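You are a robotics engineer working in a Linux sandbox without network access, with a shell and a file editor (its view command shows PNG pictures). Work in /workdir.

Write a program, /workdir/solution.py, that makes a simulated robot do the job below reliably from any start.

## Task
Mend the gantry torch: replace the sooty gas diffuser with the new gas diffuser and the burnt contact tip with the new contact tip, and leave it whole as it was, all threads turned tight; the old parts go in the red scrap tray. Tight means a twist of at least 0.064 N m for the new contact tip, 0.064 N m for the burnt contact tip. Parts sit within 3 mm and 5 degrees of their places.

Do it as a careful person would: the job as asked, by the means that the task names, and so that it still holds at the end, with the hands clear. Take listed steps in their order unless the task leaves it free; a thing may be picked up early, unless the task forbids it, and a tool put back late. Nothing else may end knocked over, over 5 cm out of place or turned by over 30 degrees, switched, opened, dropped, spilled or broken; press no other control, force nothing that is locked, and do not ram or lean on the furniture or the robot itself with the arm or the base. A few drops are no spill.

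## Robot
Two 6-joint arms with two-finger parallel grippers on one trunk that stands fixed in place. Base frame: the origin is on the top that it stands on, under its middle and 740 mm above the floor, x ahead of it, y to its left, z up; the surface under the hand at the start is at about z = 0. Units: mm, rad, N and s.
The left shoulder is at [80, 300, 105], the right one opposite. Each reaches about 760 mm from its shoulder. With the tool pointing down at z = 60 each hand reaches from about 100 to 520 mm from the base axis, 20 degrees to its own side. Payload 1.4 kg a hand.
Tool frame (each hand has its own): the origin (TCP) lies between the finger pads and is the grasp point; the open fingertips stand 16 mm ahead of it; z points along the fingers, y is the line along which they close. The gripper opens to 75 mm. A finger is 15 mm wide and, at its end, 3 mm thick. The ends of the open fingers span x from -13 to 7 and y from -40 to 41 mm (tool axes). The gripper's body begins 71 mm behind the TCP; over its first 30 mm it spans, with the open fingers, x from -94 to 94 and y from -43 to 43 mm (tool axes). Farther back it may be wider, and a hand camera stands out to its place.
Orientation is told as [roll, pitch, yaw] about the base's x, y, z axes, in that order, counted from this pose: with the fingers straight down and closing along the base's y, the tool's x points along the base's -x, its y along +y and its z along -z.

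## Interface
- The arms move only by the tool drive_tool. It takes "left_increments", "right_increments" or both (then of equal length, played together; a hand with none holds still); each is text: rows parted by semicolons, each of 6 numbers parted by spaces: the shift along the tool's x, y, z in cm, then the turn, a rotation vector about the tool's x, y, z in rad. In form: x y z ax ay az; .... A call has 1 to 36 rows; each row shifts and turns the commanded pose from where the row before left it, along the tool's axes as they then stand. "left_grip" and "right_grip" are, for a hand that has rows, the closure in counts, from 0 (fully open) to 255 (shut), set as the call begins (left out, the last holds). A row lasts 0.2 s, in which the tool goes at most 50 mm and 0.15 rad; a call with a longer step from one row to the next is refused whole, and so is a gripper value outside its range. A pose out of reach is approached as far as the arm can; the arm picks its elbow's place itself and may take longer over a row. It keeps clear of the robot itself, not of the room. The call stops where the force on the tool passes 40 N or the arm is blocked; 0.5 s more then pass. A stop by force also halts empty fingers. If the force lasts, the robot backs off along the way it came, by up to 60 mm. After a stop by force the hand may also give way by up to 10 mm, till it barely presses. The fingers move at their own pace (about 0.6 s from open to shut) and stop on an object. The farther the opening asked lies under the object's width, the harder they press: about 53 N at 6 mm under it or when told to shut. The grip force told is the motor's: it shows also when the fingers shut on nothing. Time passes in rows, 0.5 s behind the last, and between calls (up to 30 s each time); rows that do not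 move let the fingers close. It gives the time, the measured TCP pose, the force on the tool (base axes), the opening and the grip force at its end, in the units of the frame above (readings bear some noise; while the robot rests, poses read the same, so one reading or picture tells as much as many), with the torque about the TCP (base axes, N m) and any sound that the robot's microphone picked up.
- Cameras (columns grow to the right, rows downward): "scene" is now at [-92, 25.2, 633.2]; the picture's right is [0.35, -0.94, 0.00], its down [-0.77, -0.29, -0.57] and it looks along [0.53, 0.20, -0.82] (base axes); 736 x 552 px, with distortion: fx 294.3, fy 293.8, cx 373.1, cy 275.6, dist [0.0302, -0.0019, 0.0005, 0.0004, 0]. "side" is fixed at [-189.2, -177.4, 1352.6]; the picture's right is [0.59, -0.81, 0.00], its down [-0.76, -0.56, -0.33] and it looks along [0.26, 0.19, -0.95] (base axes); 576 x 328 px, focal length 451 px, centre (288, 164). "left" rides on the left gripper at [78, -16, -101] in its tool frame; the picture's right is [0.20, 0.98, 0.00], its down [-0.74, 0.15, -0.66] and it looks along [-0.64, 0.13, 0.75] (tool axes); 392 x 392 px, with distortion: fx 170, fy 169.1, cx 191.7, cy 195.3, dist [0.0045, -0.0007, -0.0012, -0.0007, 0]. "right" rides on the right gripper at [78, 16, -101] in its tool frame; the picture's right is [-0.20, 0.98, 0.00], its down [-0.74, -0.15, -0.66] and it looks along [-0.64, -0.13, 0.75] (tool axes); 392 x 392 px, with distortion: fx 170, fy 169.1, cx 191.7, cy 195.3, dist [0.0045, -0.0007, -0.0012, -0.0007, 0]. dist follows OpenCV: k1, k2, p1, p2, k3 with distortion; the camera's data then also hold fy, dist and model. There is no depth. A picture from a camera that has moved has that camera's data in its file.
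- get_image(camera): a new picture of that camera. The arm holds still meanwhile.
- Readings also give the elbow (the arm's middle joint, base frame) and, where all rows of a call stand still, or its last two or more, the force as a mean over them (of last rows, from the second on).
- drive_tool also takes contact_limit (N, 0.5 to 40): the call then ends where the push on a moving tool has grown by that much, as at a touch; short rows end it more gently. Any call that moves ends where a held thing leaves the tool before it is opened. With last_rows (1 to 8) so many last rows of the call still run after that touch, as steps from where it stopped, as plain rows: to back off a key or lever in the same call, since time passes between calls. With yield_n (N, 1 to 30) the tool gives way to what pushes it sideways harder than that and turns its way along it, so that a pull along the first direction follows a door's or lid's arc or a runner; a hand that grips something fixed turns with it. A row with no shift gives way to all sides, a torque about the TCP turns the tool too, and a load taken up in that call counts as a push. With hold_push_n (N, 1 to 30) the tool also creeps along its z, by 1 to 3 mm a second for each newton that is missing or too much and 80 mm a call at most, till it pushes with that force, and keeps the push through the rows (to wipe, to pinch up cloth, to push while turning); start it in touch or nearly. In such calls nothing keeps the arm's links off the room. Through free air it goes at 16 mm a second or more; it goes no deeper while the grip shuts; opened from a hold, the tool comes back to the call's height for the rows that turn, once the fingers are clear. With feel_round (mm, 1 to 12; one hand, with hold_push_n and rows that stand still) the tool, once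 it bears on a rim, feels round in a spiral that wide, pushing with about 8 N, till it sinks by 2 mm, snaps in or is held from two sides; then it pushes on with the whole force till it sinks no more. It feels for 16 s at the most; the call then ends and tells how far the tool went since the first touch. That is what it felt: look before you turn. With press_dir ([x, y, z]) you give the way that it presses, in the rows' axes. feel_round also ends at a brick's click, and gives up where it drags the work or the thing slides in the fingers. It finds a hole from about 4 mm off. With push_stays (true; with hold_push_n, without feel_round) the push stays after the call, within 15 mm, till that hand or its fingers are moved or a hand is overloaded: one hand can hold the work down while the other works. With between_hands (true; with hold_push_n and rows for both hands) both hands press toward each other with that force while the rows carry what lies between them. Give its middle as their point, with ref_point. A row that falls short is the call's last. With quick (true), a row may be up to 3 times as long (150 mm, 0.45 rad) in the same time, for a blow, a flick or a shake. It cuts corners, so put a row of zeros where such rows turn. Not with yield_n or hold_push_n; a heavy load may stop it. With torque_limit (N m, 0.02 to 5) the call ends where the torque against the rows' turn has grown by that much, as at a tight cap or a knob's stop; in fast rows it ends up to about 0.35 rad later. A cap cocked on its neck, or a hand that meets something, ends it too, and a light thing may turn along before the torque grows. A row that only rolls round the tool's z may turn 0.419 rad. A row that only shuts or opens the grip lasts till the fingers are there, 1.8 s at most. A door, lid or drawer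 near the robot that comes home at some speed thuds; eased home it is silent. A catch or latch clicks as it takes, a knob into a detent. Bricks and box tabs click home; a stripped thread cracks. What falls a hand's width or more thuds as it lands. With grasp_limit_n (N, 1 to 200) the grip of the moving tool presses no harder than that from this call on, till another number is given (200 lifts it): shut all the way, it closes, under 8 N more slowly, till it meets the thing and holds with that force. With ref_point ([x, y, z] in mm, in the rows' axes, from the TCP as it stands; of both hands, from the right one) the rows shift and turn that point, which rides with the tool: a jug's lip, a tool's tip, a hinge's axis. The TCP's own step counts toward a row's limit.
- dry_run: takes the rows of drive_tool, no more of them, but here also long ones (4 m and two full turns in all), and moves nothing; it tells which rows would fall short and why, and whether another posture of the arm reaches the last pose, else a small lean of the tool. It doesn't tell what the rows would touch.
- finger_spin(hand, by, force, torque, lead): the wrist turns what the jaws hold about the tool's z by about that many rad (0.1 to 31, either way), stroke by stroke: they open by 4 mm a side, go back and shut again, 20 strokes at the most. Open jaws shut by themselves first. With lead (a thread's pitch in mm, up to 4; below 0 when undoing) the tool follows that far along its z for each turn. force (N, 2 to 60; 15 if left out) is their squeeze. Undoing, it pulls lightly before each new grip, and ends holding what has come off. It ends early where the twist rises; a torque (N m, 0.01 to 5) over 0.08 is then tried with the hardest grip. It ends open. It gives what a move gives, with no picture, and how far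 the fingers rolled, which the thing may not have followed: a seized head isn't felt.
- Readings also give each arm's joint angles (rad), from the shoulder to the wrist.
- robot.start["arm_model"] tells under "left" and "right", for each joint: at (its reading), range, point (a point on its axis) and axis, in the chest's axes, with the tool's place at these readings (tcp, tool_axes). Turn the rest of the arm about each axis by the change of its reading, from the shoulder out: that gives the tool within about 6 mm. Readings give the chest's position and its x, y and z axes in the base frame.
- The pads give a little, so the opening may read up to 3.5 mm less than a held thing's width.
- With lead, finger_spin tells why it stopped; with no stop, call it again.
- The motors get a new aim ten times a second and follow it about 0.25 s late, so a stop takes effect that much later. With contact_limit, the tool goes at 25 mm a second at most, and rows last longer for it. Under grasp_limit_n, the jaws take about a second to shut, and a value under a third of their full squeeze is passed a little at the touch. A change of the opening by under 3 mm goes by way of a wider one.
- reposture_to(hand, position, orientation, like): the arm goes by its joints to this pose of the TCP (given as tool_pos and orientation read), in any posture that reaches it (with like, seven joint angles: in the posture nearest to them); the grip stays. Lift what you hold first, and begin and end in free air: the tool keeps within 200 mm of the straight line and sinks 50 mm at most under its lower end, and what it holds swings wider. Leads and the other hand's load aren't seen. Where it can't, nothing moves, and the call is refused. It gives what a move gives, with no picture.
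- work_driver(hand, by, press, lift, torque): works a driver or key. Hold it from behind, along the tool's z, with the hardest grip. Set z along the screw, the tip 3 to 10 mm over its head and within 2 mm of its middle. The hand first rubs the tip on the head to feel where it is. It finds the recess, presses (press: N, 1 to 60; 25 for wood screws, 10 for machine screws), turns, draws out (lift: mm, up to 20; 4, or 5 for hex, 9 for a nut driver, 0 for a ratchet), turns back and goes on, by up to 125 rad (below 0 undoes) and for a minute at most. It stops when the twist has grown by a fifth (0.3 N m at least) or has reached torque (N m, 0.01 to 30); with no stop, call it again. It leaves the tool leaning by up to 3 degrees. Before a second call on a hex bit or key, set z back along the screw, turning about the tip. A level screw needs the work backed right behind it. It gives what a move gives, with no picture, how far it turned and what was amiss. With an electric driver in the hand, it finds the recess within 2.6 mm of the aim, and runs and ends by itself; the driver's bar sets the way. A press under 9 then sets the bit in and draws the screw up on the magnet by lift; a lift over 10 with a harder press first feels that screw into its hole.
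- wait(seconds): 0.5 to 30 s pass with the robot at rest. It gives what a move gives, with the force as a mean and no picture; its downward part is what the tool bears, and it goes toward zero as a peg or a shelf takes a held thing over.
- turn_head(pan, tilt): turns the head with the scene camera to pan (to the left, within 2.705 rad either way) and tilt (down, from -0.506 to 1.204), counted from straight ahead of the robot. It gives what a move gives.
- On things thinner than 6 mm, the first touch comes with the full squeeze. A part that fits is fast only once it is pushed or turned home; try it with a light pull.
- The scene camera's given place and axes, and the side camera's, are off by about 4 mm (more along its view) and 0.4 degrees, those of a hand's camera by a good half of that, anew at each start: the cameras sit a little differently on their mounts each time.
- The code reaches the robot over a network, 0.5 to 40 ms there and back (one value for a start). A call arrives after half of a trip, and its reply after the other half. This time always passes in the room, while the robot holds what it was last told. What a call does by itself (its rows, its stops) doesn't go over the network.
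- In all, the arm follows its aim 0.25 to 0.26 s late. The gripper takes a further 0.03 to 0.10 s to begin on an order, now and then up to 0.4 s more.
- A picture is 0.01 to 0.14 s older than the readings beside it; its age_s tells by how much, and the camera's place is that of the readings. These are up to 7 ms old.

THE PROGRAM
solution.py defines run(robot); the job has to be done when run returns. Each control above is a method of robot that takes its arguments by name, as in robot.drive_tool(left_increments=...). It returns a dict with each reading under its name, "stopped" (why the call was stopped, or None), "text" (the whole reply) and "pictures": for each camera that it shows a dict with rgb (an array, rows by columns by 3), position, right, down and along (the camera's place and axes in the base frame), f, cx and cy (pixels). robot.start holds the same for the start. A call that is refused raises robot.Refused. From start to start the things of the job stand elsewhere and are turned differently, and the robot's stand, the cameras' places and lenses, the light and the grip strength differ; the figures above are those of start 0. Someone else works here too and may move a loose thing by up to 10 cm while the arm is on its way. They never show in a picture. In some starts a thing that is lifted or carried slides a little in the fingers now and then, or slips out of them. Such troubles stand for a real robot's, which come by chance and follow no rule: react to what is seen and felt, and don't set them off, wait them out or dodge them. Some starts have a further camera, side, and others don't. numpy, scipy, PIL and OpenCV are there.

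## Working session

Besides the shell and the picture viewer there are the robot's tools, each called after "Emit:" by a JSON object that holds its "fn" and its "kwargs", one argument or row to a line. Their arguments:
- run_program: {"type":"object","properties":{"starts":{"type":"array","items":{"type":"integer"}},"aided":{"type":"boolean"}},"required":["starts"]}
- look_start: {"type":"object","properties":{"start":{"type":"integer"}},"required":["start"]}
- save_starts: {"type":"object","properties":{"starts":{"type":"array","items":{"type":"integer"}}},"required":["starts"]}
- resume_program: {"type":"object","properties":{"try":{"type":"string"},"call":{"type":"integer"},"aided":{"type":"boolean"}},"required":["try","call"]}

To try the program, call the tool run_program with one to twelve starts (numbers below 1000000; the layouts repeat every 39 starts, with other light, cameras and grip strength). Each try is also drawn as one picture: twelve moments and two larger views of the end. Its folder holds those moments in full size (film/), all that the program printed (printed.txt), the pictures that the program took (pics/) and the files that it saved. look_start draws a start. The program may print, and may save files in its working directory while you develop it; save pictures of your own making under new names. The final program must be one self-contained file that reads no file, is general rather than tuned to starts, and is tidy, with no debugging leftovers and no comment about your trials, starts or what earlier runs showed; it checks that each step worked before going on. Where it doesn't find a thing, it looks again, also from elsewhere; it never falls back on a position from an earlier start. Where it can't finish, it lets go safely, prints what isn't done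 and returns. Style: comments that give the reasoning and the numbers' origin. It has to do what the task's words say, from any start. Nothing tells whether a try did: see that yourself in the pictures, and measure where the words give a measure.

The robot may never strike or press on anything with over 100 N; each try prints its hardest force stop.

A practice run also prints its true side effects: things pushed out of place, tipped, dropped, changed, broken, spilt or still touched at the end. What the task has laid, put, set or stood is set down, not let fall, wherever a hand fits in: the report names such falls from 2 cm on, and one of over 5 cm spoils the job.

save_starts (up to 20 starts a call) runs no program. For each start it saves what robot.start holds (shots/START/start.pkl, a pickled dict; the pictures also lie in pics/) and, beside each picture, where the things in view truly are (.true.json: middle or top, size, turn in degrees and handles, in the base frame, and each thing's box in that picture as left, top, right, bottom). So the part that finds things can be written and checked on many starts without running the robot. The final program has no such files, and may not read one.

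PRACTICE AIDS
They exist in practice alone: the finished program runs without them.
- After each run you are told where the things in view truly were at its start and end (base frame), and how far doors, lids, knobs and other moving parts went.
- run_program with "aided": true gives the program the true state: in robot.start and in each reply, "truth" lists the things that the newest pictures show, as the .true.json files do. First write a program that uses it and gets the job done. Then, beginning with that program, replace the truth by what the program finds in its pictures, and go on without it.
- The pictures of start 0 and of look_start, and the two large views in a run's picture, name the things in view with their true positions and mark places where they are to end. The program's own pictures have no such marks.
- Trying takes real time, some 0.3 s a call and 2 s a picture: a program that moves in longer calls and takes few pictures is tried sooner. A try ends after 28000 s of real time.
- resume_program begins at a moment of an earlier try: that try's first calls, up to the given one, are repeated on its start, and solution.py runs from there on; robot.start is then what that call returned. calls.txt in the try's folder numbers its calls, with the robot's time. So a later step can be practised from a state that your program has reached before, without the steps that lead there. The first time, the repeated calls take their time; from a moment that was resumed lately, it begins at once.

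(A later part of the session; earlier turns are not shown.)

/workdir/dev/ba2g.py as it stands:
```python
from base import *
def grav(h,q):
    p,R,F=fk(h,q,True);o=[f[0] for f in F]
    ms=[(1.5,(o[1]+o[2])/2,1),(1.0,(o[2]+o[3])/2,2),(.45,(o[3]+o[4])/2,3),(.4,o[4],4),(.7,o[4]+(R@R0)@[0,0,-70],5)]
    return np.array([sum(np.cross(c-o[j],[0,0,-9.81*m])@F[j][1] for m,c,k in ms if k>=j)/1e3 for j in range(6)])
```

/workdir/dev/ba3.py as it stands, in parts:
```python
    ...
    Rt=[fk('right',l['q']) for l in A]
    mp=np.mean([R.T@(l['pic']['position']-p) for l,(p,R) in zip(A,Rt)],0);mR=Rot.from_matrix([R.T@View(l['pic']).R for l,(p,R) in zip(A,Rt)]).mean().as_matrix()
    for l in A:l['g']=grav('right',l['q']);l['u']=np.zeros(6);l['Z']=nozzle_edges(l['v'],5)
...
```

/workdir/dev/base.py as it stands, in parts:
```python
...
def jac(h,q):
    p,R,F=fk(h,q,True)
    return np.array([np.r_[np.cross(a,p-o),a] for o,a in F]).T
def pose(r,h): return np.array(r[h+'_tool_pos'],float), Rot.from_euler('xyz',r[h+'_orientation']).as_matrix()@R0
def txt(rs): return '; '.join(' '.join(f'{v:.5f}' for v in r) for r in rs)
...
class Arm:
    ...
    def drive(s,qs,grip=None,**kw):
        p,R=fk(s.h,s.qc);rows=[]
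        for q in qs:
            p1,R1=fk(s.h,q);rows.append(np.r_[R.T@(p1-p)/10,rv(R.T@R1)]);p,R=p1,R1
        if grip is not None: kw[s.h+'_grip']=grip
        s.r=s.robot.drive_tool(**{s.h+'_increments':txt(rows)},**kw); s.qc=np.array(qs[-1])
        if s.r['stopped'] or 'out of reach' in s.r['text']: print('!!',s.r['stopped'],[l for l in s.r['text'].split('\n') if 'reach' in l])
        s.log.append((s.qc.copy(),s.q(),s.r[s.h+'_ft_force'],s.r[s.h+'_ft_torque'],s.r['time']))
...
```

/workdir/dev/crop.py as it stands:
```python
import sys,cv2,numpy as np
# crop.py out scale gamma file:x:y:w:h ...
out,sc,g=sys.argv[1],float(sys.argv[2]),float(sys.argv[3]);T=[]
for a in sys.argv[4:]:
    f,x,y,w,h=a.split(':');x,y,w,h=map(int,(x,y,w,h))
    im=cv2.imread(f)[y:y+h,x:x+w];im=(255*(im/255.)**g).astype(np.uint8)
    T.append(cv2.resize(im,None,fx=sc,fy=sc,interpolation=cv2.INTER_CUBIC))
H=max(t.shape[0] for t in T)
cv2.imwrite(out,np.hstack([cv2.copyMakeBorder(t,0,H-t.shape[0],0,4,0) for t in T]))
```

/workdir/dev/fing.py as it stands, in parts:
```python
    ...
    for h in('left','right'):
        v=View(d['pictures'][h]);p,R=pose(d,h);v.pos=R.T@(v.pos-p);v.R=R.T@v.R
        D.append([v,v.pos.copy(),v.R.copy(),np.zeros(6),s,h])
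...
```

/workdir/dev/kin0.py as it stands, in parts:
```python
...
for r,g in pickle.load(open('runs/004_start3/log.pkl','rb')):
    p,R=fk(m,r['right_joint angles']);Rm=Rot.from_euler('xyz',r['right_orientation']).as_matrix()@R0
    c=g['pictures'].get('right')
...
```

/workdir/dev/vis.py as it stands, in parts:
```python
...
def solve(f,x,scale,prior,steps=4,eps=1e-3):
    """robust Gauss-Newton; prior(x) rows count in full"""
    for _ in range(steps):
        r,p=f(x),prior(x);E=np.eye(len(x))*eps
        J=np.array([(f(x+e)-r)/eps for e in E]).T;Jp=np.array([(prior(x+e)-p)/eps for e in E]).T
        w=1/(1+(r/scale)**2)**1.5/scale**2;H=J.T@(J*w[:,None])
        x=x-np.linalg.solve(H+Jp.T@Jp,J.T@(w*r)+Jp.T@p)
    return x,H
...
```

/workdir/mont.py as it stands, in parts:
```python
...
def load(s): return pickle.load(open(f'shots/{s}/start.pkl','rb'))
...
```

```bash
cd /workdir/dev; python3 - <<'E'
from base import *
from ba2g import grav
ALL=pickle.load(open('L7.pkl','rb'))
for s in ALL:
    lg=ALL[s][1];X=[];Y=[];Gv=[]
    for qc,q,F,T,t in lg[3:]:
        J=jac('right',q);tau=J[:3].T@np.array(F)/1e3+J[3:].T@np.array(T);X.append(qc-q);Y.append(tau);Gv.append(grav('right',q))
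    X,Y,Gv=map(np.array,(X,Y,Gv))
    for j in range(6):
        A=np.c_[X[:,j],np.ones(len(X)),Gv[:,j]];c=np.linalg.lstsq(A,Y[:,j],rcond=None)[0];print(s,j,c,(A@c-Y[:,j]).std().round(3),Gv[:,j].mean().round(2))
E
cd /workdir; python3 dev/crop.py pics/s.png 6 0.6 runs/006_start9/pics/221_right.png:140:100:110:150 runs/006_start9/pics/230_right.png:140:100:110:150; ls runs/006_start9/pics | tail -30 | tr '\n' ' '
```

```text
9 0 [-22.742   0.035   0.   ] 0.199 0.0
9 1 [-1.213 -0.127  0.033] 0.552 6.35
9 2 [-58.426  -4.543   0.806] 0.509 5.34
9 3 [11.599 -0.738  1.493] 0.673 0.45
9 4 [-0.817  0.008 -0.094] 0.124 0.06
9 5 [-3.881 -0.011 -0.   ] 0.072 0.0
26 0 [-26.065   0.025   0.   ] 0.174 0.0
26 1 [15.647  0.058  0.011] 0.451 6.36
26 2 [-73.311  -0.922   0.106] 0.542 5.35
26 3 [24.593 -0.863  1.999] 0.75 0.44
26 4 [0.559 0.001 0.114] 0.134 0.06
26 5 [-3.881  0.007  0.   ] 0.075 0.0
20 0 [-23.306   0.027   0.   ] 0.183 0.0
20 1 [14.403  0.012  0.018] 0.372 4.18
20 2 [-64.857 -10.479   1.933] 0.442 5.38
20 3 [ 4.8    0.245 -0.305] 0.719 0.48
20 4 [ 1.427  0.054 -0.579] 0.158 0.03
20 5 [-4.216 -0.009  0.   ] 0.055 -0.0
161_right.json 161_right.png 162_scene.json 162_scene.png 170_right.json 170_right.png 179_right.json 179_right.png 182_right.json 182_right.png 186_right.json 186_right.png 195_right.json 195_right.png 204_right.json 204_right.png 213_right.json 213_right.png 221_right.json 221_right.png 230_right.json 230_right.png 239_right.json 239_right.png 247_right.json 247_right.png 256_right.json 256_right.png 257_scene.json 257_scene.png 
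```

View /workdir/pics/s.png

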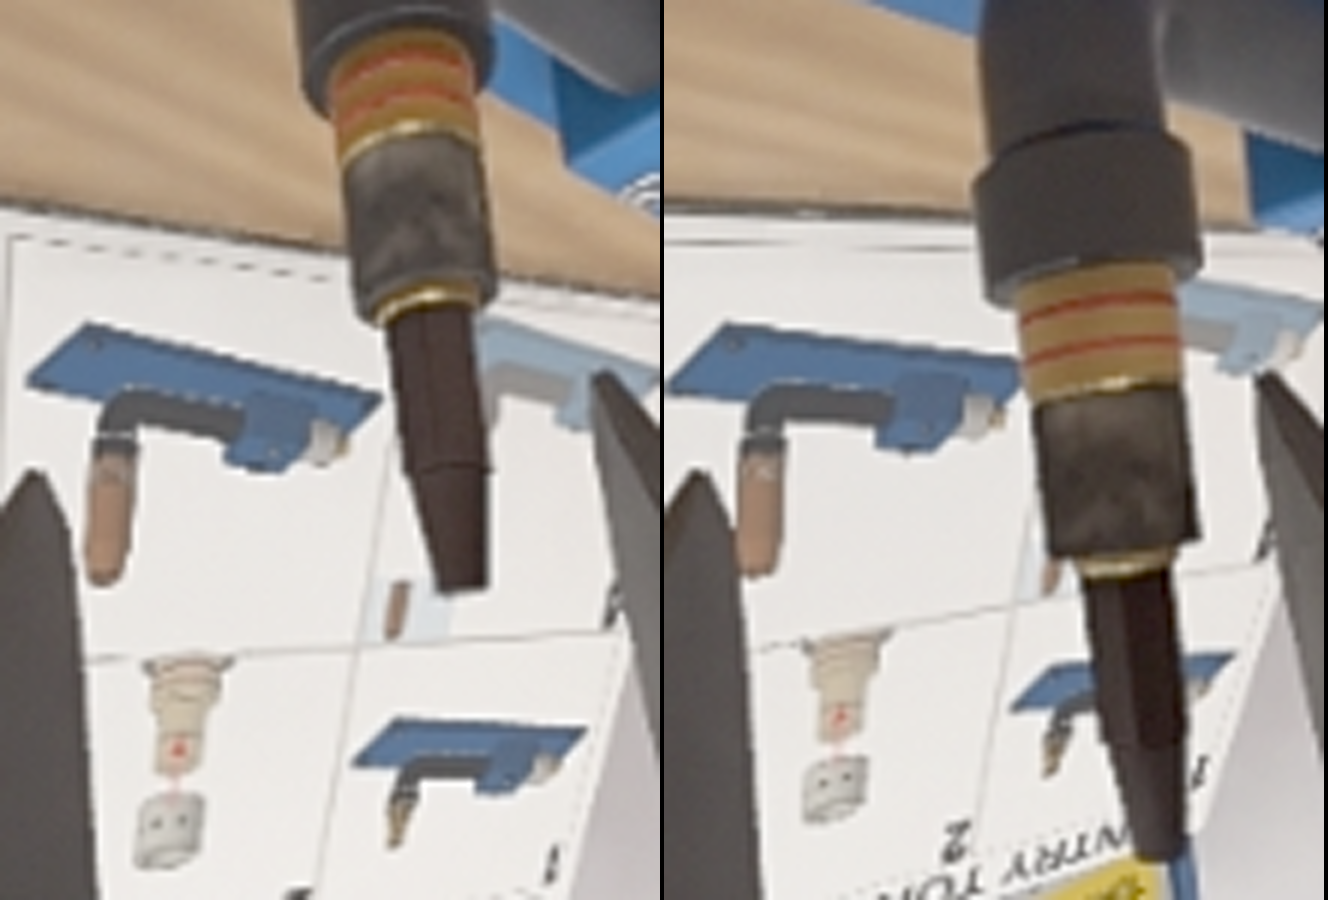

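```bash
cd /workdir/dev; cat > k_geom.py <<'E'
import cv2
import numpy as np
from scipy.ndimage import map_coordinates
from scipy.spatial.transform import Rotation

# ---------------------------------------------------------------------------
# Geometry. Poses are 4x4 matrices, lengths mm, angles rad.
# ---------------------------------------------------------------------------

AHEAD, LEFTWARD, UP = np.eye(3)
FLAT = np.array([1.0, 1.0, 0.0])


def norm(v):
    return np.linalg.norm(v, axis=-1)


def unit(v):
    return v / (norm(v)[..., None] + 1e-12)


def dot(a, b):
    return np.sum(a * b, axis=-1)


def turn(vector):
    """The rotation matrix of a rotation vector."""
    return cv2.Rodrigues(np.asarray(vector, float))[0]


def turn_of(matrix):
    return Rotation.from_matrix(matrix).as_rotvec()


def pose(place=(0, 0, 0), rotation=np.eye(3)):
    result = np.eye(4)
    result[:3, :3], result[:3, 3] = rotation, place
    return result


def inverse(frame):
    return pose(-frame[:3, 3] @ frame[:3, :3], frame[:3, :3].T)


def carry(frame, points):
    """Points given in a frame, as seen from outside it."""
    return np.asarray(points, float) @ frame[:3, :3].T + frame[:3, 3]


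def nudge(step):
    """The pose of a step of six numbers: a shift and a rotation vector."""
    return pose(step[:3], turn(step[3:]))


def step_of(frame):
    return np.r_[frame[:3, 3], turn_of(frame[:3, :3])]


def raised(frame, height):
    return pose(UP * height) @ frame


def spun(frame, centre, angle):
    """A frame turned about the vertical through a point."""
    return pose(centre) @ pose(rotation=turn(UP * angle)) @ pose(-np.asarray(centre)) @ frame


def along(place, axis):
    """The pose of a round part from its foot and its axis."""
    swing = np.cross(UP, axis)
    swing = unit(swing) if norm(swing) > 1e-6 else AHEAD
    return pose(place, turn(swing * np.arccos(np.clip(axis[2], -1, 1))))


def blend(start, end, share):
    step = step_of(inverse(start) @ end)
    return start @ nudge(step * share)


def wrapped(angle, period=2 * np.pi):
    return (angle + period / 2) % period - period / 2


FINGERS_DOWN = np.diag([-1.0, 1.0, -1.0])


def hand_at(place, heading, lean):
    """A tool pose with level jaws whose fingers lean from straight down toward a heading."""
    return pose(place, turn(UP * heading) @ turn(-LEFTWARD * lean) @ FINGERS_DOWN)


def heading_of(hand):
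    return np.arctan2(-hand[0, 1], hand[1, 1])


# ---------------------------------------------------------------------------
# The arms' kinematics; lengths from the robot's arm_model. Joints: base yaw,
# shoulder, elbow, wrist pitch, wrist side swing, roll.
# ---------------------------------------------------------------------------

SIDE = {"left": 1, "right": -1}
UPPER_ARM, FOREARM, FOREARM_BEND = 264.0, np.hypot(245, 60), np.arctan2(60, 245)
WRIST_LINK = 74.0
WRIST_TO_TCP = np.array([-44, 0, -166.3])
LINKS = [(0, 0, 0), (20, 0, 0), (0, 0, UPPER_ARM), (245, 0, 60), (0, 0, -WRIST_LINK), (0, 0, 0)]
JOINT_AXES = [UP, LEFTWARD, LEFTWARD, LEFTWARD, AHEAD, UP]
JOINT_ZERO = np.array([0, 0, np.pi / 2, np.pi / 2, 0, 0])


def forward(angles):
    """Tool pose, and a point and the axis of each joint, from the arm's shoulder."""
    place, rotation, points, axes = np.zeros(3), np.eye(3), [], []
    for link, axis, angle in zip(LINKS, JOINT_AXES, angles - JOINT_ZERO):
        place = place + rotation @ link
        points.append(place)
        axes.append(rotation @ axis)
        rotation = rotation @ turn(axis * angle)
    tool = pose(place + rotation @ WRIST_TO_TCP, rotation @ FINGERS_DOWN)
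    return tool, np.array(points), np.array(axes)


def backward(tool):
    """The elbow-up joint angles of a tool pose; None where it is too far."""
    flange = tool[:3, :3] @ FINGERS_DOWN
    wrist = tool[:3, 3] - flange @ WRIST_TO_TCP
    yaw = np.arctan2(wrist[1], wrist[0])
    local = turn(-UP * yaw) @ flange
    pitch = np.arctan2(local[0, 2], local[2, 2])
    out = np.hypot(wrist[0], wrist[1]) - LINKS[1][0] + WRIST_LINK * np.sin(pitch)
    high = wrist[2] + WRIST_LINK * np.cos(pitch)
    cosine = (out**2 + high**2 - UPPER_ARM**2 - FOREARM**2) / (2 * UPPER_ARM * FOREARM)
    if abs(cosine) > 1:
        return None
    bend = np.arccos(cosine)
    shoulder = np.arctan2(out, high) - np.arctan2(FOREARM * np.sin(bend), UPPER_ARM + FOREARM * cosine)
    elbow = bend + FOREARM_BEND
    return np.array([yaw, shoulder, elbow, pitch + np.pi - shoulder - elbow,
                     -np.arcsin(local[1, 2]), np.arctan2(local[1, 0], local[1, 1])])


def weight_torques(angles):
    """Roughly what the arm's weight puts on each joint (N m). Only its course matters:
    how far it bends each joint is measured."""
    tool, points, axes = forward(angles)
    centres = [(points[1] + points[2]) / 2, (points[2] + points[3]) / 2,
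               (points[3] + points[4]) / 2, points[4], points[4] + 70 * tool[:3, 2]]
    masses = np.array([1.5, 1.0, 0.45, 0.4, 0.7])
    borne = masses * (np.arange(6)[:, None] <= np.arange(1, 6))
    moments = borne @ centres - borne.sum(1)[:, None] * points
    return dot(np.cross(moments, -9.81e-3 * UP), axes)
E
cat > k_vis.py <<'E'
from k_geom import *

# ---------------------------------------------------------------------------
# Pictures, and fitting a known outline to their edges
# ---------------------------------------------------------------------------


def given_pose(picture):
    """The camera's pose as the robot tells it; its rounded axes are made square again."""
    u, _, v = np.linalg.svd(np.array([picture["right"], picture["down"], picture["along"]], float).T)
    return pose(picture["position"], u @ v)


class View:
    """A picture with its lens and the best known pose of its camera."""

    def __init__(self, picture, frame):
        self.rgb = picture["rgb"].astype(np.float32)
        self.focal = np.array([picture["f"], picture.get("fy", picture["f"])], float)
        self.centre = np.array([picture["cx"], picture["cy"]]) - 0.5  # to pixel middles
        self.dist = np.array(picture.get("dist", np.zeros(5)), float)
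        self.frame = frame

    @property
    def eye(self):
        return self.frame[:3, 3]

    def project(self, points, thing=np.eye(4)):
        """Pixels of points that are given in the frame `thing`."""
        local = carry(inverse(self.frame) @ thing, points)
        depth = np.maximum(local[..., 2], 1.0)
        x, y = np.clip(local[..., 0] / depth, -3, 3), np.clip(local[..., 1] / depth, -3, 3)
        k1, k2, p1, p2, k3 = self.dist
        r2 = x * x + y * y
        gain = 1 + k1 * r2 + k2 * r2**2 + k3 * r2**3
        return self.centre + self.focal * np.stack(
            [x * gain + 2 * p1 * x * y + p2 * (r2 + 2 * x * x),
             y * gain + p1 * (r2 + 2 * y * y) + 2 * p2 * x * y], -1)

    def ray(self, pixels):
        pixels = np.asarray(pixels, float)
        lens = np.array([[self.focal[0], 0, self.centre[0]], [0, self.focal[1], self.centre[1]], [0, 0, 1]])
        flat = cv2.undistortPoints(pixels.reshape(-1, 1, 2), lens, self.dist).reshape(pixels.shape)
        return np.concatenate([flat, np.ones(pixels.shape[:-1] + (1,))], -1) @ self.frame[:3, :3].T

    def on_level(self, pixels, height):
        ray = self.ray(pixels)
        return self.eye + ray * ((height - self.eye[2]) / ray[..., 2])[..., None]

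    def inside(self, pixels, border=3):
        return ((pixels > border) & (pixels < np.array(self.rgb.shape[1::-1]) - 1 - border)).all(-1)

    def colour(self, pixels):
        where = [pixels[..., 1], pixels[..., 0]]
        return np.stack([map_coordinates(self.rgb[..., i], where, order=1, mode="nearest")
                         for i in range(3)], -1)

    def edges(self, outline, thing, reach, weights=None):
        """Searches across an outline, `reach` pixels each way, for the colour step.

        An outline is points, its tangents there and the outward directions. With weights,
        only a rise of that colour mix toward the outside counts. Gives the edges' pixels,
        their normals, their strength and the colours within and without.
        """
        points, tangents, outward = outline
        pixels = self.project(points, thing)
        normals = unit((self.project(points + 0.1 * tangents, thing) - pixels)[:, ::-1] * [1, -1])
        normals *= np.sign(dot(normals, self.project(points + 0.1 * outward, thing) - pixels))[:, None]
        offsets = np.arange(-reach - 1, reach + 1.01, 0.25)
        colours = self.colour(pixels[:, None] + offsets[:, None] * normals[:, None])
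        steps, offsets = colours[:, 8:] - colours[:, :-8], offsets[4:-4]
        steps = norm(steps) if weights is None else steps @ weights
        best = np.argmax(steps * np.exp(-0.5 * (offsets / reach) ** 2), 1)
        strength = steps[np.arange(len(points)), best]
        crest = np.maximum(steps - strength[:, None] / 2, 0) * (abs(offsets - offsets[best, None]) < 1.6)
        shift = crest @ offsets / (crest.sum(1) + 1e-9)
        found = pixels + shift[:, None] * normals
        strength = strength * (self.inside(found) & (abs(shift) < reach - 0.3))
        return found, normals, strength, self.colour(found - 2 * normals), self.colour(found + 2 * normals)


EDGE_NOISE = 0.4  # px; thrice an edge's own scatter, since neighbouring edges err alike


def match(view, find_edges, thing, doubt, reaches):
    """Fits the pose of a thing to the picture's edges, searching ever closer.

    `doubt` is the covariance of a step in the thing's own frame. find_edges(thing, reach)
    gives model points, their edge pixels and normals. Returns the step, its covariance
    and the number of edges that agree with the result.
    """
    step, prior = np.zeros(6), np.linalg.inv(doubt)
    for reach in reaches:
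        points, found, normals = find_edges(thing @ nudge(step), reach)
        scale = max(EDGE_NOISE, (reach - 2) / 3)
        for _ in range(4):
            frame = thing @ nudge(step)
            pixels = view.project(points, frame)
            misses = dot(pixels - found, normals)
            slopes = np.stack([dot(view.project(points + 0.01 * axis, frame) - pixels, normals) / 0.01
                               for axis in np.eye(3)], -1)
            slopes = np.c_[slopes @ turn(step[3:]).T, np.cross(points, slopes)]
            weighted = slopes.T / (1 + (misses / scale) ** 2) ** 1.5 / scale**2
            information = weighted @ slopes + prior
            step = step - np.linalg.solve(information, weighted @ misses + prior @ step)
    return step, np.linalg.inv(information), int(np.sum(abs(misses) < 0.7))


def joined(parts):
    return [np.concatenate(column) for column in zip(*parts)]


def chosen(columns, which):
    return [column[which] for column in columns]


def segment(start, end, count, outward):
    start, end = np.asarray(start, float), np.asarray(end, float)
    points = start + (np.arange(count)[:, None] + 0.5) / count * (end - start)
    return points, np.tile(unit(end - start), (count, 1)), np.tile(outward, (count, 1))


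def circle(centre, radius, count=12):
    angles = np.arange(count) * 2 * np.pi / count
    outward = np.c_[np.cos(angles), np.sin(angles), np.zeros(count)]
    return np.asarray(centre) + radius * outward, np.cross(UP, outward), outward


def silhouette(profile, eye, spacing=1.5):
    """The outline of a solid turned about z, from its (height, radius) profile."""
    profile = np.array([(profile[0][0], 0), *profile, (profile[-1][0], 0)], float)
    runs = np.diff(profile, axis=0)
    faces = unit(np.c_[-runs[:, 1], runs[:, 0]])
    bearing, parts = np.arctan2(eye[1], eye[0]), []
    for (z, r), (dz, dr), (nz, nr) in zip(profile, runs, faces):
        cosine = (nr * r + nz * (z - eye[2])) / (nr * np.hypot(*eye[:2]) + 1e-9)
        if dz > 0.4 and abs(cosine) < 1:
            for angle in bearing + np.arccos(cosine), bearing - np.arccos(cosine):
                out = np.array([np.cos(angle), np.sin(angle), 0])
                parts.append(segment(z * UP + r * out, (z + dz) * UP + (r + dr) * out,
                                     int(np.ceil(dz / spacing)), nr * out + nz * UP))
    for k in range(1, len(profile) - 1):
        if runs[k - 1, 0] * runs[k, 1] < runs[k - 1, 1] * runs[k, 0]:  # a convex rim
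            z, r = profile[k]
            points, tangents, out = circle(z * UP, r, max(12, int(2 * np.pi * r / spacing)))
            below, above = [nr * out + nz * UP for nz, nr in faces[k - 1:k + 1]]
            grazed = dot(below, eye - points) * dot(above, eye - points) < 0
            parts.append(chosen((points, tangents, below + above), grazed))
    points, tangents, outward = joined(parts)
    sight = unit(eye - points)
    return points, tangents, unit(outward - sight * dot(outward, sight)[:, None])


def in_turned(profile, points, margin=0.0):
    heights, radii = np.array(profile, float).T
    radius = np.interp(points[..., 2], heights, radii + margin, left=-1, right=-1)
    return np.hypot(points[..., 0], points[..., 1]) < radius


def hidden(points, eye, solid, start=3.0):
    """Whether the lines of sight to points pass through a solid."""
    lengths = norm(eye - points)[:, None]
    runs = np.minimum(np.arange(start, 220, 1.5), np.maximum(lengths - 30, start))
    return solid(points[:, None] + runs[..., None] * unit(eye - points)[:, None]).any(1)


# ---------------------------------------------------------------------------
# The fingers, as the hand cameras show them (tool frame)
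# ---------------------------------------------------------------------------

FULL_OPENING = 75.0
# Corners of a finger's outline: x, distance out from the pad's face, z.
FINGER_OUTLINE = np.array([(-37.3, 0.3, -26), (-21.3, 0.3, -3), (-5.5, 0, 14.8), (5, 0.2, 15.3),
                           (6.1, 2.4, 14.9), (6.1, 4.3, 5), (5.8, 6.2, -5), (6.6, 7.8, -15), (6, 12.9, -25)])
RED_RISE = np.array([1.0, 0, 0])


def in_hand(points, opening, margin=1.5):
    """Whether points lie in the fingers or the gripper's body."""
    x, y, z = np.moveaxis(points, -1, 0)
    out = abs(y) - opening / 2
    back = np.interp(z, [-55, -15, 15], [38, 8, 2.5])
    finger = ((z < 15.3 + margin) & (x < 6.5 + margin) & (x > -6 - 0.85 * (15 - z) - margin)
              & (out > -margin) & (out < back + margin))
    return finger | (z < -50) & (x < 0) & (abs(y) < 75)


def finger_edges(view, tool, reach):
    eye, parts = carry(inverse(tool), view.eye), []
    for side in 1, -1:
        corners = (FINGER_OUTLINE + LEFTWARD * FULL_OPENING / 2) * [1, side, 1]
        for start, end, count in zip(corners, corners[1:], (8, 8, 4, 2, 5, 5, 5, 5)):
            parts.append(segment(start, end, count, side * unit(np.cross(end - start, start - eye))))
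    outline = joined(parts)
    found, normals, strength, _, _ = view.edges(outline, tool, reach, RED_RISE)
    return chosen((outline[0], found, normals), strength > 25)


# ---------------------------------------------------------------------------
# The torch. The world frame has its origin on the table under the torch's
# upright axis; its x and y run along the edges of the blue plate. Sizes are
# measured in the hand cameras' pictures.
# ---------------------------------------------------------------------------

PLATE_CORNERS = np.array([(45, -40), (45, 170), (-45, 170), (-45, -40)], float)
PLATE_TOP = 8.0
WASHERS = ([(x, y, 9.95, 5.57) for x in (36, -36) for y in (-31, 161)]
           + [(x, 102.2, 44.1, 6.1) for x in (16, -16)])


def is_blue(colours):
    return colours[..., 2] > 1.25 * colours[..., 0] + 6


def in_torch(points, top):
    """Whether points lie in the upright stack, the level neck or its clamp."""
    x, y, z = np.moveaxis(points, -1, 0)
    return ((np.hypot(x, y) < 15) & (z > 14) & (z < top)
            | (np.hypot(x, z - 27) < np.where(y > 122, 17, 13)) & (y > 0) & (y < 165)
            | (abs(x) < 25) & (y > 79) & (y < 125) & (z < 42.5))


def plate_outline(eye):
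    parts = []
    for start, end in zip(PLATE_CORNERS, np.roll(PLATE_CORNERS, -1, 0)):
        outward = np.cross(np.r_[unit(end - start), 0], UP)
        # On the near side the blue ends low on the flank, on the far side at the top edge.
        height = 2.0 if (eye[:2] - start) @ outward[:2] > 0 else PLATE_TOP
        inset = 0.01 * (end - start)
        parts.append(segment([*start + inset, height], [*end - inset, height],
                             int(norm(end - start) / 4), outward))
    for *centre, radius in WASHERS:
        points, tangents, outward = circle(centre, radius)
        parts.append((points, tangents, -outward))
    return joined(parts)


def plate_edges(view, torch, reach, solid):
    eye = carry(inverse(torch), view.eye)
    outline = plate_outline(eye)
    found, normals, strength, within, without = view.edges(outline, torch, reach, RED_RISE)
    good = (is_blue(within) & (strength > 20) & (without[:, 0] > 0.8 * without[:, 2])
            & ~hidden(outline[0], eye, solid))
    return chosen((outline[0], found, normals), good)


def turned_edges(view, thing, reach, profile, solid, lowest=-1.0):
    """Edges along the silhouette of a round part, but for what `solid` (world frame) hides."""
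    eye = carry(inverse(thing), view.eye)
    outline = silhouette(profile, eye)
    beside = outline[0] + 0.7 * outline[2]
    seen = ((outline[0][:, 2] > lowest) & ~hidden(beside, eye, lambda p: in_turned(profile, p), 0)
            & ~hidden(carry(thing, beside), view.eye, solid, 0))
    if not seen.any():
        return np.zeros((0, 3)), np.zeros((0, 2)), np.zeros((0, 2))
    outline = chosen(outline, seen)
    found, normals, strength, _, _ = view.edges(outline, thing, reach)
    return chosen((outline[0], found, normals), strength > 18)


def plate_shift(view, span=48):
    """The turn about the eye that lays the plate's outline best on the blue in the picture."""
    blue = ((view.rgb[..., 2] > 1.4 * view.rgb[..., 0] + 10) & (view.rgb[..., 2] > 60)).astype(np.float32)
    blue = cv2.copyMakeBorder(blue, span, span, span, span, cv2.BORDER_CONSTANT)
    corners = np.array([(x, y, z) for x, y in PLATE_CORNERS for z in (0, PLATE_TOP)])
    middle, brush, best = np.array([0, 40, PLATE_TOP]), np.ones((9, 9)), (-np.inf, None)
    sight = unit(middle - view.eye)
    for roll in np.linspace(-0.08, 0.08, 5):
        rolled = pose(view.eye) @ pose(rotation=turn(sight * roll)) @ pose(-view.eye)
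        plate = np.zeros(view.rgb.shape[:2], np.uint8)
        cv2.fillConvexPoly(plate, cv2.convexHull(view.project(corners, rolled).round().astype(np.int32)), 1)
        pattern = 0.2 * plate + (plate - cv2.erode(plate, brush)) - 1.5 * (cv2.dilate(plate, brush) - plate)
        scores = cv2.matchTemplate(blue, pattern.astype(np.float32), cv2.TM_CCORR)
        if scores.max() > best[0]:
            shift = np.array(np.unravel_index(scores.argmax(), scores.shape))[::-1] - span
            swing = np.cross(sight, unit(view.ray(view.project(middle) + shift)))
            best = scores.max(), pose(view.eye) @ pose(rotation=turn(swing)) @ pose(-view.eye) @ rolled
    return best[1]
E
cat > k_arm.py <<'E'
from k_vis import *

# ---------------------------------------------------------------------------
# An arm: where it truly is, and how to bring it somewhere
# ---------------------------------------------------------------------------

# How far the command must lead each joint before friction lets it move (rad), and the
# share of that lead which only winds up the gear; both from stepping single joints.
FRICTION_LEAD = np.array([12, 21, 19, 19.5, 20, 17]) * 1e-3
WIND_UP = np.array([0.34, 0.08, 0.03, 0.04, 0.12, 0.07])

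# The errors that the hand camera measures against the torch: the joints' zeros, their
# bending under the arm's weight, a small rest that changes with the posture, and the
# shift and turn of the arm's foot and of the camera's mount.
ZEROS, BENDING, REST, FOOT, MOUNT = (slice(i, i + 6) for i in range(0, 30, 6))
USUAL_ERRORS = np.r_[np.array([0, 0, 40, 35, 0, 0, 0, 1.5, 0, 9, 18, 0]) * 1e-3, np.zeros(18)]
REST_SPREAD = 0.9e-3
ERROR_SPREAD = np.r_[[0.035] * 6, np.array([0.01, 2, 3, 8, 8, 0.01]) * 1e-3, [REST_SPREAD] * 6,
                     15, 8, 5, 0.015, 0.02, 0.015, [2.5] * 3, [0.004] * 3]


class Arm:
    def __init__(self, robot, name, base):
        """`base` is the robot's base frame in the world frame."""
        self.robot, self.name = robot, name
        self.shoulder_in_base = pose((60, 300 * SIDE[name], 105))
        self.shoulder = base @ self.shoulder_in_base
        self.errors, self.doubt = USUAL_ERRORS.copy(), np.diag(ERROR_SPREAD**2)
        self.reply = robot.start
        self.command = self.link = backward(self.tool_reading())
        self.mount = (inverse(self.shoulder_in_base @ self.tool_reading())
                      @ given_pose(robot.start["pictures"][name]))
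        self.lead, self.rest_lead = FRICTION_LEAD.copy(), np.zeros(6)
        self.in_step = False

    # -- readings and the error model

    def tool_reading(self):
        rotation = Rotation.from_euler("xyz", self.reply[self.name + "_orientation"]).as_matrix()
        return inverse(self.shoulder_in_base) @ pose(self.reply[self.name + "_tool_pos"], rotation @ FINGERS_DOWN)

    @property
    def opening(self):
        return self.reply[self.name + "_grip_width"]

    def take(self, reply):
        """Notes a reply's readings. What was known of a joint's rest error fades as it turns."""
        self.reply = reply
        a = reply[self.name + "_joint angles"]
        side = SIDE[self.name]
        told = np.array([-side * a[0], a[1], a[3], a[4], side * (a[5] - np.pi / 2), side * a[6]])
        motors = (backward(self.tool_reading()) + told) / 2  # two readings with noise of their own
        link = motors - WIND_UP * (self.command - motors)
        kept = np.ones(len(self.errors))
        kept[REST] = 0.85 * np.exp(-abs(link - self.link) / 0.2)
        self.errors *= kept
        self.doubt = self.doubt * np.outer(kept, kept) + np.diag((1 - kept**2) * REST_SPREAD**2)
        self.link = link

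    def offsets(self, link):
        return self.errors[ZEROS] + self.errors[REST] + self.errors[BENDING] * weight_torques(link)

    def foot(self):
        return self.shoulder @ nudge(self.errors[FOOT])

    def chain(self, link):
        """The true tool pose, joint points and joint axes at these link angles."""
        tool, points, axes = forward(link + self.offsets(link))
        foot = self.foot()
        return foot @ tool, carry(foot, points), axes @ foot[:3, :3].T

    @property
    def hand(self):
        return self.chain(self.link)[0]

    def camera_on(self, hand):
        return hand @ self.mount @ nudge(self.errors[MOUNT])

    def angles_for(self, hand):
        true = backward(inverse(self.foot()) @ hand)
        return None if true is None else true - self.offsets(true - self.offsets(true))

    def camera_slopes(self):
        """The camera's step (shift of the world's origin, turn) for each of the errors."""
        hand, points, axes = self.chain(self.link)
        joints = np.c_[np.cross(points, axes), axes].T

        def own_steps(frame):
            rotation = frame[:3, :3]
            return np.block([[rotation, np.cross(frame[:3, 3], rotation.T).T], [np.zeros((3, 3)), rotation]])

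        return np.hstack([joints, joints * weight_torques(self.link), joints,
                          own_steps(self.foot()), own_steps(self.camera_on(hand))])

    def learn(self, frame, covariance):
        """Kalman update of the errors from a camera pose that was fitted with their doubt as
        its prior; `covariance` is the doubt that this fit left."""
        slopes = self.camera_slopes()
        before = slopes @ self.doubt @ slopes.T
        gain = self.doubt @ slopes.T @ np.linalg.inv(before)
        for _ in range(3):
            self.errors += gain @ step_of(frame @ inverse(self.camera_on(self.hand)))
        self.doubt -= gain @ (before - covariance) @ gain.T

    def picture(self):
        picture = self.robot.get_image(camera=self.name)["pictures"][self.name]
        return View(picture, self.camera_on(self.hand))

    def find_fingers(self, view):
        """Measures the camera's mount on the open fingers in its picture."""
        camera = self.mount @ nudge(self.errors[MOUNT])
        frame, view.frame = view.frame, camera
        # The fit moves the fingers in the camera's frame: the mount's step, reversed.
        def edges(moved, reach):
            points, found, normals = finger_edges(view, moved @ inverse(camera), reach)
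            return carry(inverse(camera), points), found, normals

        before = self.doubt[MOUNT, MOUNT]
        step, covariance, count = match(view, edges, camera, before, (8, 6, 4, 3, 2.5))
        view.frame = frame
        if count < 50:
            return False
        gain = self.doubt[:, MOUNT] @ np.linalg.inv(before)
        self.errors -= gain @ step
        self.doubt -= gain @ (before - covariance) @ gain.T
        view.frame = self.camera_on(self.hand)
        return True

    # -- moving

    def send(self, commands, closure=None, **options):
        """Plays joint commands as rows of drive_tool. False where the call ended early."""
        rows, last = [], self.command
        for command in commands:
            step = step_of(inverse(forward(last)[0]) @ forward(command)[0])
            count = int(max(norm(step[:3]) / 40, norm(step[3:]) / 0.13)) + 1  # a row's limits
            rows += [last + (command - last) * (i + 1) / count for i in range(count)]
            last = command
        if closure is not None:
            options[self.name + "_grip"] = int(closure)
        for first in range(0, len(rows), 36):
            tools = [forward(angles)[0] for angles in [self.command] + rows[first:first + 36]]
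            steps = [step_of(inverse(a) @ b) * [0.1, 0.1, 0.1, 1, 1, 1] for a, b in zip(tools, tools[1:])]
            options[self.name + "_increments"] = "; ".join(" ".join(f"{v:.6f}" for v in s) for s in steps)
            reply = self.robot.drive_tool(**options)
            self.command = rows[first:first + 36][-1]
            if reply["stopped"] or "out of reach" in reply["text"]:
                self.lose_step(reply)
                return False
            self.take(reply)
        return True

    def lose_step(self, reply):
        """After a call that ended early the robot holds about where it is."""
        self.reply = reply
        self.command = backward(self.tool_reading())
        self.take(reply)
        self.in_step = False

    def get_in_step(self):
        """Rows only shift the command; this sets it outright. For free air."""
        tool = self.shoulder_in_base @ forward(self.link)[0]
        reply = self.robot.reposture_to(
            hand=self.name, position=list(tool[:3, 3]),
            orientation=list(Rotation.from_matrix(tool[:3, :3] @ FINGERS_DOWN).as_euler("xyz")))
        self.command = self.link
        self.take(reply)
        self.in_step = True

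    def follow(self, path, free=True, **options):
        """Leads the joints along link angles, each by its friction's lead, and then lets the
        command fall back so that friction holds them. Free moves refine the leads."""
        path = np.array([self.link, *path])
        ways = np.sign(np.diff(path, axis=0)) * (np.ptp(path, axis=0) > 1.5e-3)
        commands = [path[0] + self.rest_lead + 0.8 * ways[0] * self.lead]
        commands += list(path[1:] + self.rest_lead + ways * self.lead)
        commands += [commands[-1]] * 2 + [path[-1] + self.rest_lead]
        if not self.send(commands, **options):
            return False
        if free:
            tail = np.array([np.argmax(np.r_[way[::-1] != way[-1], True]) for way in ways.T])
            travel = abs(path[-1] - path[len(path) - 1 - tail, np.arange(6)])
            short = np.clip(path[-1] - self.link, -0.012, 0.012) * (ways[-1] != 0)
            self.rest_lead += 0.3 * short * np.where(travel > 0.012, 1, 0.5)
            self.lead = np.clip(self.lead + 0.12 * short * ways[-1], 0.7 * FRICTION_LEAD, 1.4 * FRICTION_LEAD)
        return True

    def line(self, start, end, stride=25.0):
        """Link angles along the straight line between hand poses, `stride` mm to a row."""
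        step = step_of(inverse(start) @ end)
        count = int(max(norm(step[:3]), 250 * norm(step[3:])) / stride) + 1
        return [self.angles_for(start @ nudge(step * (i + 1) / count)) for i in range(count)]

    def move(self, *hands, stride=25.0, **options):
        stops = [self.hand, *hands]
        path = [angles for a, b in zip(stops, stops[1:]) for angles in self.line(a, b, stride)]
        return self.follow(path, **options)

    def settle(self, hand, within=0.6, point=(0, 0, 0), height=1.5, tries=8):
        """Brings a point of the tool to where it lies in this hand pose.

        A joint slips by some mrad at random, which is a millimetre or more for the big ones.
        So once the height is right, only the wrist with its short levers trims.
        """
        goal = carry(hand, point)
        for _ in range(tries):
            now, points, axes = self.chain(self.link)
            miss = goal - carry(now, point)
            askew = turn_of(hand[:3, :3] @ now[:3, :3].T)
            coarse = abs(miss[2]) > height or norm(miss[:2]) > 4 or norm(askew[:2]) > 0.03
            if not coarse and norm(miss[:2]) < within:
                break
            if coarse:
                change = self.angles_for(hand) - self.link
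                change *= abs(change) > 0.003
            else:
                levers = np.cross(axes, carry(now, point) - points)[3:, :2].T
                ease = np.diag([1.0, 1.0, 9.0])
                change = np.r_[0, 0, 0, ease @ levers.T @ np.linalg.solve(levers @ ease @ levers.T + 100 * np.eye(2), miss[:2])]
            if not self.follow([self.link + change]):
                break
        return goal - carry(self.hand, point)

    def jaws(self, opening, force=200):
        """Sets the opening; shutting on a thing, the jaws press with `force` at most."""
        closure = np.clip(round(255 * (1 - opening / FULL_OPENING)), 0, 255)
        self.send([self.command] * (3 if force == 200 else 7), closure, grasp_limit_n=force)
        return self.opening
E
cat > k_test.py <<'E'
from k_arm import *
import pickle,time
np.set_printoptions(precision=2,suppress=True,linewidth=170)
NOZ=[(65,13.75),(122,13.75),(141,10.5)]
def sight_torch(arm,view,top=141,profile=None,first=False):
    S=arm.camera_slopes();doubt=S@arm.doubt@S.T;hand=inverse(arm.hand);op=arm.opening
    def edges(torch,reach):
        H=hand@torch
        solid=lambda p:in_torch(p,top)|in_hand(carry(H,p),op)
        E=[plate_edges(view,torch,reach,solid)]
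        if profile is not None and reach<5: E.append(turned_edges(view,torch,reach,profile,lambda p:in_hand(carry(hand,p),op),profile[0][0]+2))
        return joined(E)
    c=view.project(np.zeros(3));sp=np.sqrt(np.trace(doubt[:3,:3]))
    t0=plate_shift(view) if first else np.eye(4)
    step,cov,n=match(view,edges,t0,doubt,(8,6,4,3,2.5) if sp>2.5 else (4,3,2.5))
    torch=t0@nudge(step)
    if first:
        s0=step_of(torch)
        step,cov,n=match(view,lambda t,r:edges(torch,r),np.eye(4),doubt,(30,10,4,3,2.5));torch=nudge(step)
    old=arm.hand
    if n>=30:
        view.frame=inverse(torch)@view.frame;arm.learn(view.frame,cov)
    return n,step_of(arm.hand@inverse(old))[3:]*1e3,arm.hand[:3,3]-old[:3,3],np.sqrt(np.diag(cov))[:3]
class Rec:
    """records pictures with the believed poses"""
    def __init__(s): s.L=[]
    def add(s,tag,arm,view,**kw):
        s.L.append(dict(tag=tag,h=arm.name,rgb=view.rgb.astype(np.uint8),focal=view.focal,centre=view.centre,dist=view.dist,frame=view.frame.copy(),hand=arm.hand,opening=arm.opening,link=arm.link.copy(),**kw))
    def save(s): pickle.dump(s.L,open('rec.pkl','wb'))
def unrec(l):
    v=View.__new__(View);v.rgb=l['rgb'].astype(np.float32);v.focal,v.centre,v.dist,v.frame=l['focal'],l['centre'],l['dist'],l['frame'].copy();return v
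def truths(r): return {t['name']:t for t in r['truth']}
E
cd ..; cat > solution.py <<'E'
import sys;sys.path.insert(0,'/workdir/dev')
from k_test import *
def run(robot):
    T=truths(robot.start);N=np.array(T['long copper nozzle']['centre'])*FLAT;rec=Rec()
    a=Arm(robot,'right',pose(-N))
    def look(tag,**kw):
        v=a.picture();r=sight_torch(a,v,**kw);rec.add(tag,a,v);print(tag,*r);return v
    print(a.find_fingers(View(robot.start['pictures']['right'],np.eye(4))),a.errors[MOUNT]);
    a.get_in_step();b=np.arctan2(*(-a.shoulder[1::-1,3]))
    a.move(hand_at((280,-290,150)-N,0,.2),hand_at((-30,-70,180),b,.35));look('a',profile=NOZ,first=True)
    for p,h,l in (((-20,20,185),b-.6,.3),((-10,0,175),b+.6,.25),((-50,-30,150),b,.55),((-60,10,130),b-.5,.2),((0,0,170),b,.3)):
        g=hand_at(p,h,l);a.move(raised(a.hand,max(0,170-a.hand[2,3])),raised(g,max(0,170-p[2])),g);print('  land',a.hand[:3,3]-p);look('b',profile=NOZ)
    for p,h,l in (((0,0,140),b,.3),((0,0,118),b,.3)):
        g=hand_at(p,h,l);a.move(g);print('  land',a.hand[:3,3]-p);look('c',profile=NOZ);t=a.reply['time'];print('  settle',a.settle(g),a.reply['time']-t);look('c',profile=NOZ)
    print(a.errors*1e3,a.lead*1e3,a.rest_lead*1e3)
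    h0=a.hand;print(a.jaws(0,30),a.hand[:3,3]-h0[:3,3]);look('grip')
    for z in (8,16,24,32,45,60,85):
        a.move(raised(g,z),stride=5,free=False);print(z,a.hand[:3,3],a.reply['right_ft_force'],'pop' in a.reply['text'],a.opening)
    look('up')
    spot=np.array([190,-170,0.])-N;g2=spun(pose(spot)@g,spot,np.arctan2(*(spot-a.shoulder[:3,3])[1::-1])-b)
    a.move(raised(g2,85),raised(g2,-50));a.settle(raised(g2,-55),1.5);a.move(raised(g2,-67),stride=3,free=False);print(a.hand[:3,3]-g2[:3,3]);look('down')
    a.jaws(75);a.move(raised(a.hand,60));look('left');print(truths(a.robot.get_image(camera='scene'))['long copper nozzle'],spot+N)
    a.move(raised(g2,50),raised(g,50));look('bare',top=139)
    rec.save();pickle.dump({k:v for k,v in a.__dict__.items() if k not in('robot','reply')}|dict(N=N),open('arm.pkl','wb'))
E
```

```text
(no output)
```

Emit:
{"fn": "run_program", "kwargs": {
  "starts": [9,25],
  "aided": true
}}

```text
start 9: the program ran to its end; ended at 76 s after 48 calls; force stops 0; side effects: none; picture: runs/009_start9/film.png
truly, at the start (base frame, mm): new gas diffuser middle [112.0, -119.0, 10.0], turned -53.0 degrees; new contact tip middle [290.0, -189.0, 23.0], turned -83.0 degrees; long copper nozzle middle [280.0, -40.0, 103.0], turned -90.0 degrees; burnt contact tip middle [280.0, -40.0, 117.0], turned -90.0 degrees; scrap top [270.0, 260.0, 4.0], turned -90.0 degrees; red scrap tray middle [270.0, 260.0, 16.0], turned -90.0 degrees; leaflet middle [512.0, 71.0, 133.0], turned -75.0 degrees
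truly, at the end (base frame, mm): new gas diffuser middle [112.0, -119.0, 10.0], turned -53.0 degrees; new contact tip middle [290.0, -189.0, 23.0], turned -83.0 degrees; long copper nozzle middle [193.0, -168.0, 38.0], turned -90.0 degrees; sooty gas diffuser middle [280.0, -40.0, 89.0], turned -85.0 degrees; burnt contact tip middle [280.0, -40.0, 117.0], turned -90.0 degrees; scrap top [270.0, 260.0, 4.0], turned -90.0 degrees; red scrap tray middle [270.0, 260.0, 16.0], turned -90.0 degrees; leaflet middle [512.0, 71.0, 133.0], turned -75.0 degrees
True [-0.29  0.33 -0.6   0.   -0.   -0.  ]
a 245 [-14.39  -7.87  32.38] [15.86 -2.67  6.55] [0.11 0.17 0.22]
  land [0.29 1.29 0.7 ]
b 273 [-5.46  4.47 -3.78] [ 2.53 -2.    1.33] [0.09 0.07 0.18]
  land [2.94 1.32 1.03]
b 267 [-4.24 -1.63 -0.77] [-0.39 -0.47 -0.45] [0.07 0.09 0.18]
  land [-1.79 -3.19  0.99]
b 265 [-0.   -0.46 -1.36] [-0.88  1.09  0.17] [0.11 0.1  0.13]
  land [-0.47  0.59  0.26]
b 253 [-1.85  0.02 -0.05] [ 0.46  0.35 -0.17] [0.11 0.07 0.14]
  land [-0.73 -4.27 -1.  ]
b 273 [ 0.44 -1.36  2.5 ] [-0.17  0.46  0.24] [0.07 0.07 0.15]
  land [-0.85 -1.2  -3.16]
c 241 [ 0.14 -1.15 -4.02] [ 1.2  -0.5  -0.02] [0.06 0.07 0.14]
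  settle [0.08 0.52 0.05] 7.899999999999999
c 247 [1.29 0.54 2.4 ] [-0.77  0.89 -0.04] [0.06 0.07 0.14]
  land [-1.37 -0.04  0.94]
c 250 [ 1.45 -0.91 -0.7 ] [0.44 0.2  0.3 ] [0.05 0.06 0.1 ]
  settle [-0.23  0.47 -1.04] 4.799999999999997
c 251 [-1.54  0.05 -1.74] [ 0.53 -0.59 -0.4 ] [0.05 0.06 0.1 ]
[   -8.37   -15.02    24.12    77.4     11.53    37.45     0.       1.92     1.57     2.32    23.72     0.      -0.95     0.6      0.11    -0.87    -0.42    -0.08
 21876.94  5080.08  -929.48    -2.19   -20.99    -1.54  -626.15   455.04  -690.68     1.68     1.75    -0.72] [10.89 23.75 20.62 20.92 17.51 17.54] [-0.77 -3.19 -3.   -4.53  1.12 -0.45]
27.4 [-0.63 -0.02 -0.2 ]
grip 152 [ 1.77 -0.27 -0.18] [0.07 0.46 0.26] [0.06 0.07 0.12]
8 [ -0.09   0.15 118.7 ] [-1.7, -1.4, -7.2] False 27.4
16 [ -0.05   0.04 118.94] [-1.1, -2.8, -12.2] False 27.4
24 [ -1.02  -1.06 137.68] [0.0, -0.7, -3.1] True 27.1
32 [ -0.65  -1.84 146.63] [0.2, 0.2, -1.7] False 27.1
45 [ -1.47  -2.18 158.33] [0.0, -0.7, -2.4] False 27.1
60 [ -0.98  -0.71 173.47] [-0.3, 0.2, -2.7] False 27.1
85 [ -0.21  -0.37 200.41] [1.0, 1.1, -1.4] False 27.1
up 178 [-1.17  0.34 -0.62] [ 0.18 -0.22 -0.34] [0.07 0.09 0.18]
[ -0.9    0.04 -60.16]
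down 77 [ 1.29 -0.8  -1.79] [ 1.09 -0.19  0.23] [0.24 0.35 0.21]
left 113 [-0.12  0.02  0.52] [0.06 0.   0.06] [0.18 0.22 0.22]
{'name': 'long copper nozzle', 'centre': [193.0, -168.0, 38.0], 'size': [28.0, 28.0, 76.0], 'yaw': -90.0, 'tilt': 0, 'foot_top_z': [0.0, 76.0]} [ 190. -170.    0.]
bare 172 [ 0.39 -0.5  -1.43] [ 0.26 -0.2   0.21] [0.07 0.08 0.16]

start 25: the program ran to its end; ended at 80 s after 52 calls; force stops 0; side effects: none; picture: runs/009_start25/film.png
truly, at the start (base frame, mm): new gas diffuser middle [96.0, -139.0, 10.0], turned 133.0 degrees; new contact tip middle [278.0, -232.0, 23.0], turned 36.0 degrees; long copper nozzle middle [280.0, -140.0, 103.0], turned -90.0 degrees; scrap top [270.0, 160.0, 4.0], turned -90.0 degrees; leaflet middle [498.0, -192.0, 133.0], turned -93.0 degrees; red scrap tray middle [270.0, 160.0, 16.0], turned -90.0 degrees
truly, at the end (base frame, mm): new gas diffuser middle [96.0, -139.0, 10.0], turned 133.0 degrees; new contact tip middle [278.0, -232.0, 23.0], turned 36.0 degrees; long copper nozzle middle [281.0, -140.0, 104.0], turned -90.0 degrees; burnt contact tip middle [280.0, -140.0, 117.0], turned -90.0 degrees; scrap top [270.0, 160.0, 4.0], turned -90.0 degrees; red scrap tray middle [270.0, 160.0, 16.0], turned -90.0 degrees; leaflet middle [498.0, -192.0, 133.0], turned -93.0 degrees
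True [-1.74  0.16  1.42  0.   -0.   -0.  ]
a 7 [0. 0. 0.] [0. 0. 0.] [3.66 8.82 8.52]
  land [-0.06  2.73 -1.16]
b 22 [0. 0. 0.] [0. 0. 0.] [0.53 0.41 1.37]
  land [ 4.41  0.03 -1.47]
b 12 [0. 0. 0.] [0. 0. 0.] [1.73 2.48 2.3 ]
  land [-2.96 -3.67 -0.87]
b 28 [0. 0. 0.] [0. 0. 0.] [0.62 0.76 0.59]
  land [-0.8  -4.3  -1.33]
b 59 [ 53.52  -7.56 -26.01] [-17.31  -1.63   0.12] [2.29 0.45 0.66]
  land [-2.4  -4.29 -2.98]
b 33 [  2.83  22.13 -12.46] [ 0.13  1.43 -0.37] [0.29 0.48 0.9 ]
  land [ 0.16 -0.85 -2.29]
c 9 [0. 0. 0.] [0. 0. 0.] [0.58 0.54 0.85]
  settle [-0.16 -0.2   1.17] 6.300000000000001
c 11 [0. 0. 0.] [0. 0. 0.] [0.62 0.57 0.9 ]
  land [-0.2  -2.39 -0.31]
c 31 [-1.42 -3.22  0.64] [-0.06  0.11  0.59] [0.62 0.49 0.29]
  settle [-0.41 -0.35 -0.78] 11.100000000000001
c 23 [0. 0. 0.] [0. 0. 0.] [0.61 0.41 0.25]
[    -3.69    -30.35     51.37     29.56     26.73    -39.36      0.        1.51      0.19      9.94     17.86      0.        0.02     -0.03     -0.05     -0.01
     -0.01      0.01 -12432.22  -3083.71  -3628.01     10.        3.52     -0.68  -1784.52    164.92   1438.82      1.45     -0.37      0.03] [11.74 22.61 18.16 23.03 21.32 14.43] [ 1.29 -1.99 -3.66 -3.85  2.14 -2.24]
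0.2 [ 0.11 -0.16  0.05]
grip 0 [0. 0. 0.] [0. 0. 0.] [0.74 0.64 0.5 ]
8 [  0.19   1.17 124.14] [0.6, 0.1, -0.2] False 0.2
16 [  0.95   0.28 133.09] [-1.0, -1.0, -1.3] False 0.2
24 [  1.5    0.42 140.33] [1.4, 1.1, 0.0] False 0.2
32 [  0.6    1.7  150.68] [-1.0, 0.1, 0.3] False 0.2
45 [  1.31  -0.09 161.3 ] [-0.2, 0.4, 0.2] False 0.2
60 [  1.52   1.13 176.31] [0.3, -0.5, -1.2] False 0.2
85 [  1.46   0.02 201.49] [-0.6, -0.5, -1.8] False 0.2
up 0 [0. 0. 0.] [0. 0. 0.] [0.86 0.84 0.66]
[  0.28  -0.49 -68.27]
down 2 [0. 0. 0.] [0. 0. 0.] [1.02 1.16 0.94]
left 2 [0. 0. 0.] [0. 0. 0.] [0.83 1.03 1.11]
{'name': 'long copper nozzle', 'centre': [281.0, -140.0, 104.0], 'size': [28.0, 28.0, 76.0], 'yaw': -90.0, 'tilt': 3, 'foot_top_z': [65.0, 142.0]} [ 190. -170.    0.]
bare 11 [0. 0. 0.] [0. 0. 0.] [0.18 0.68 0.53]
```

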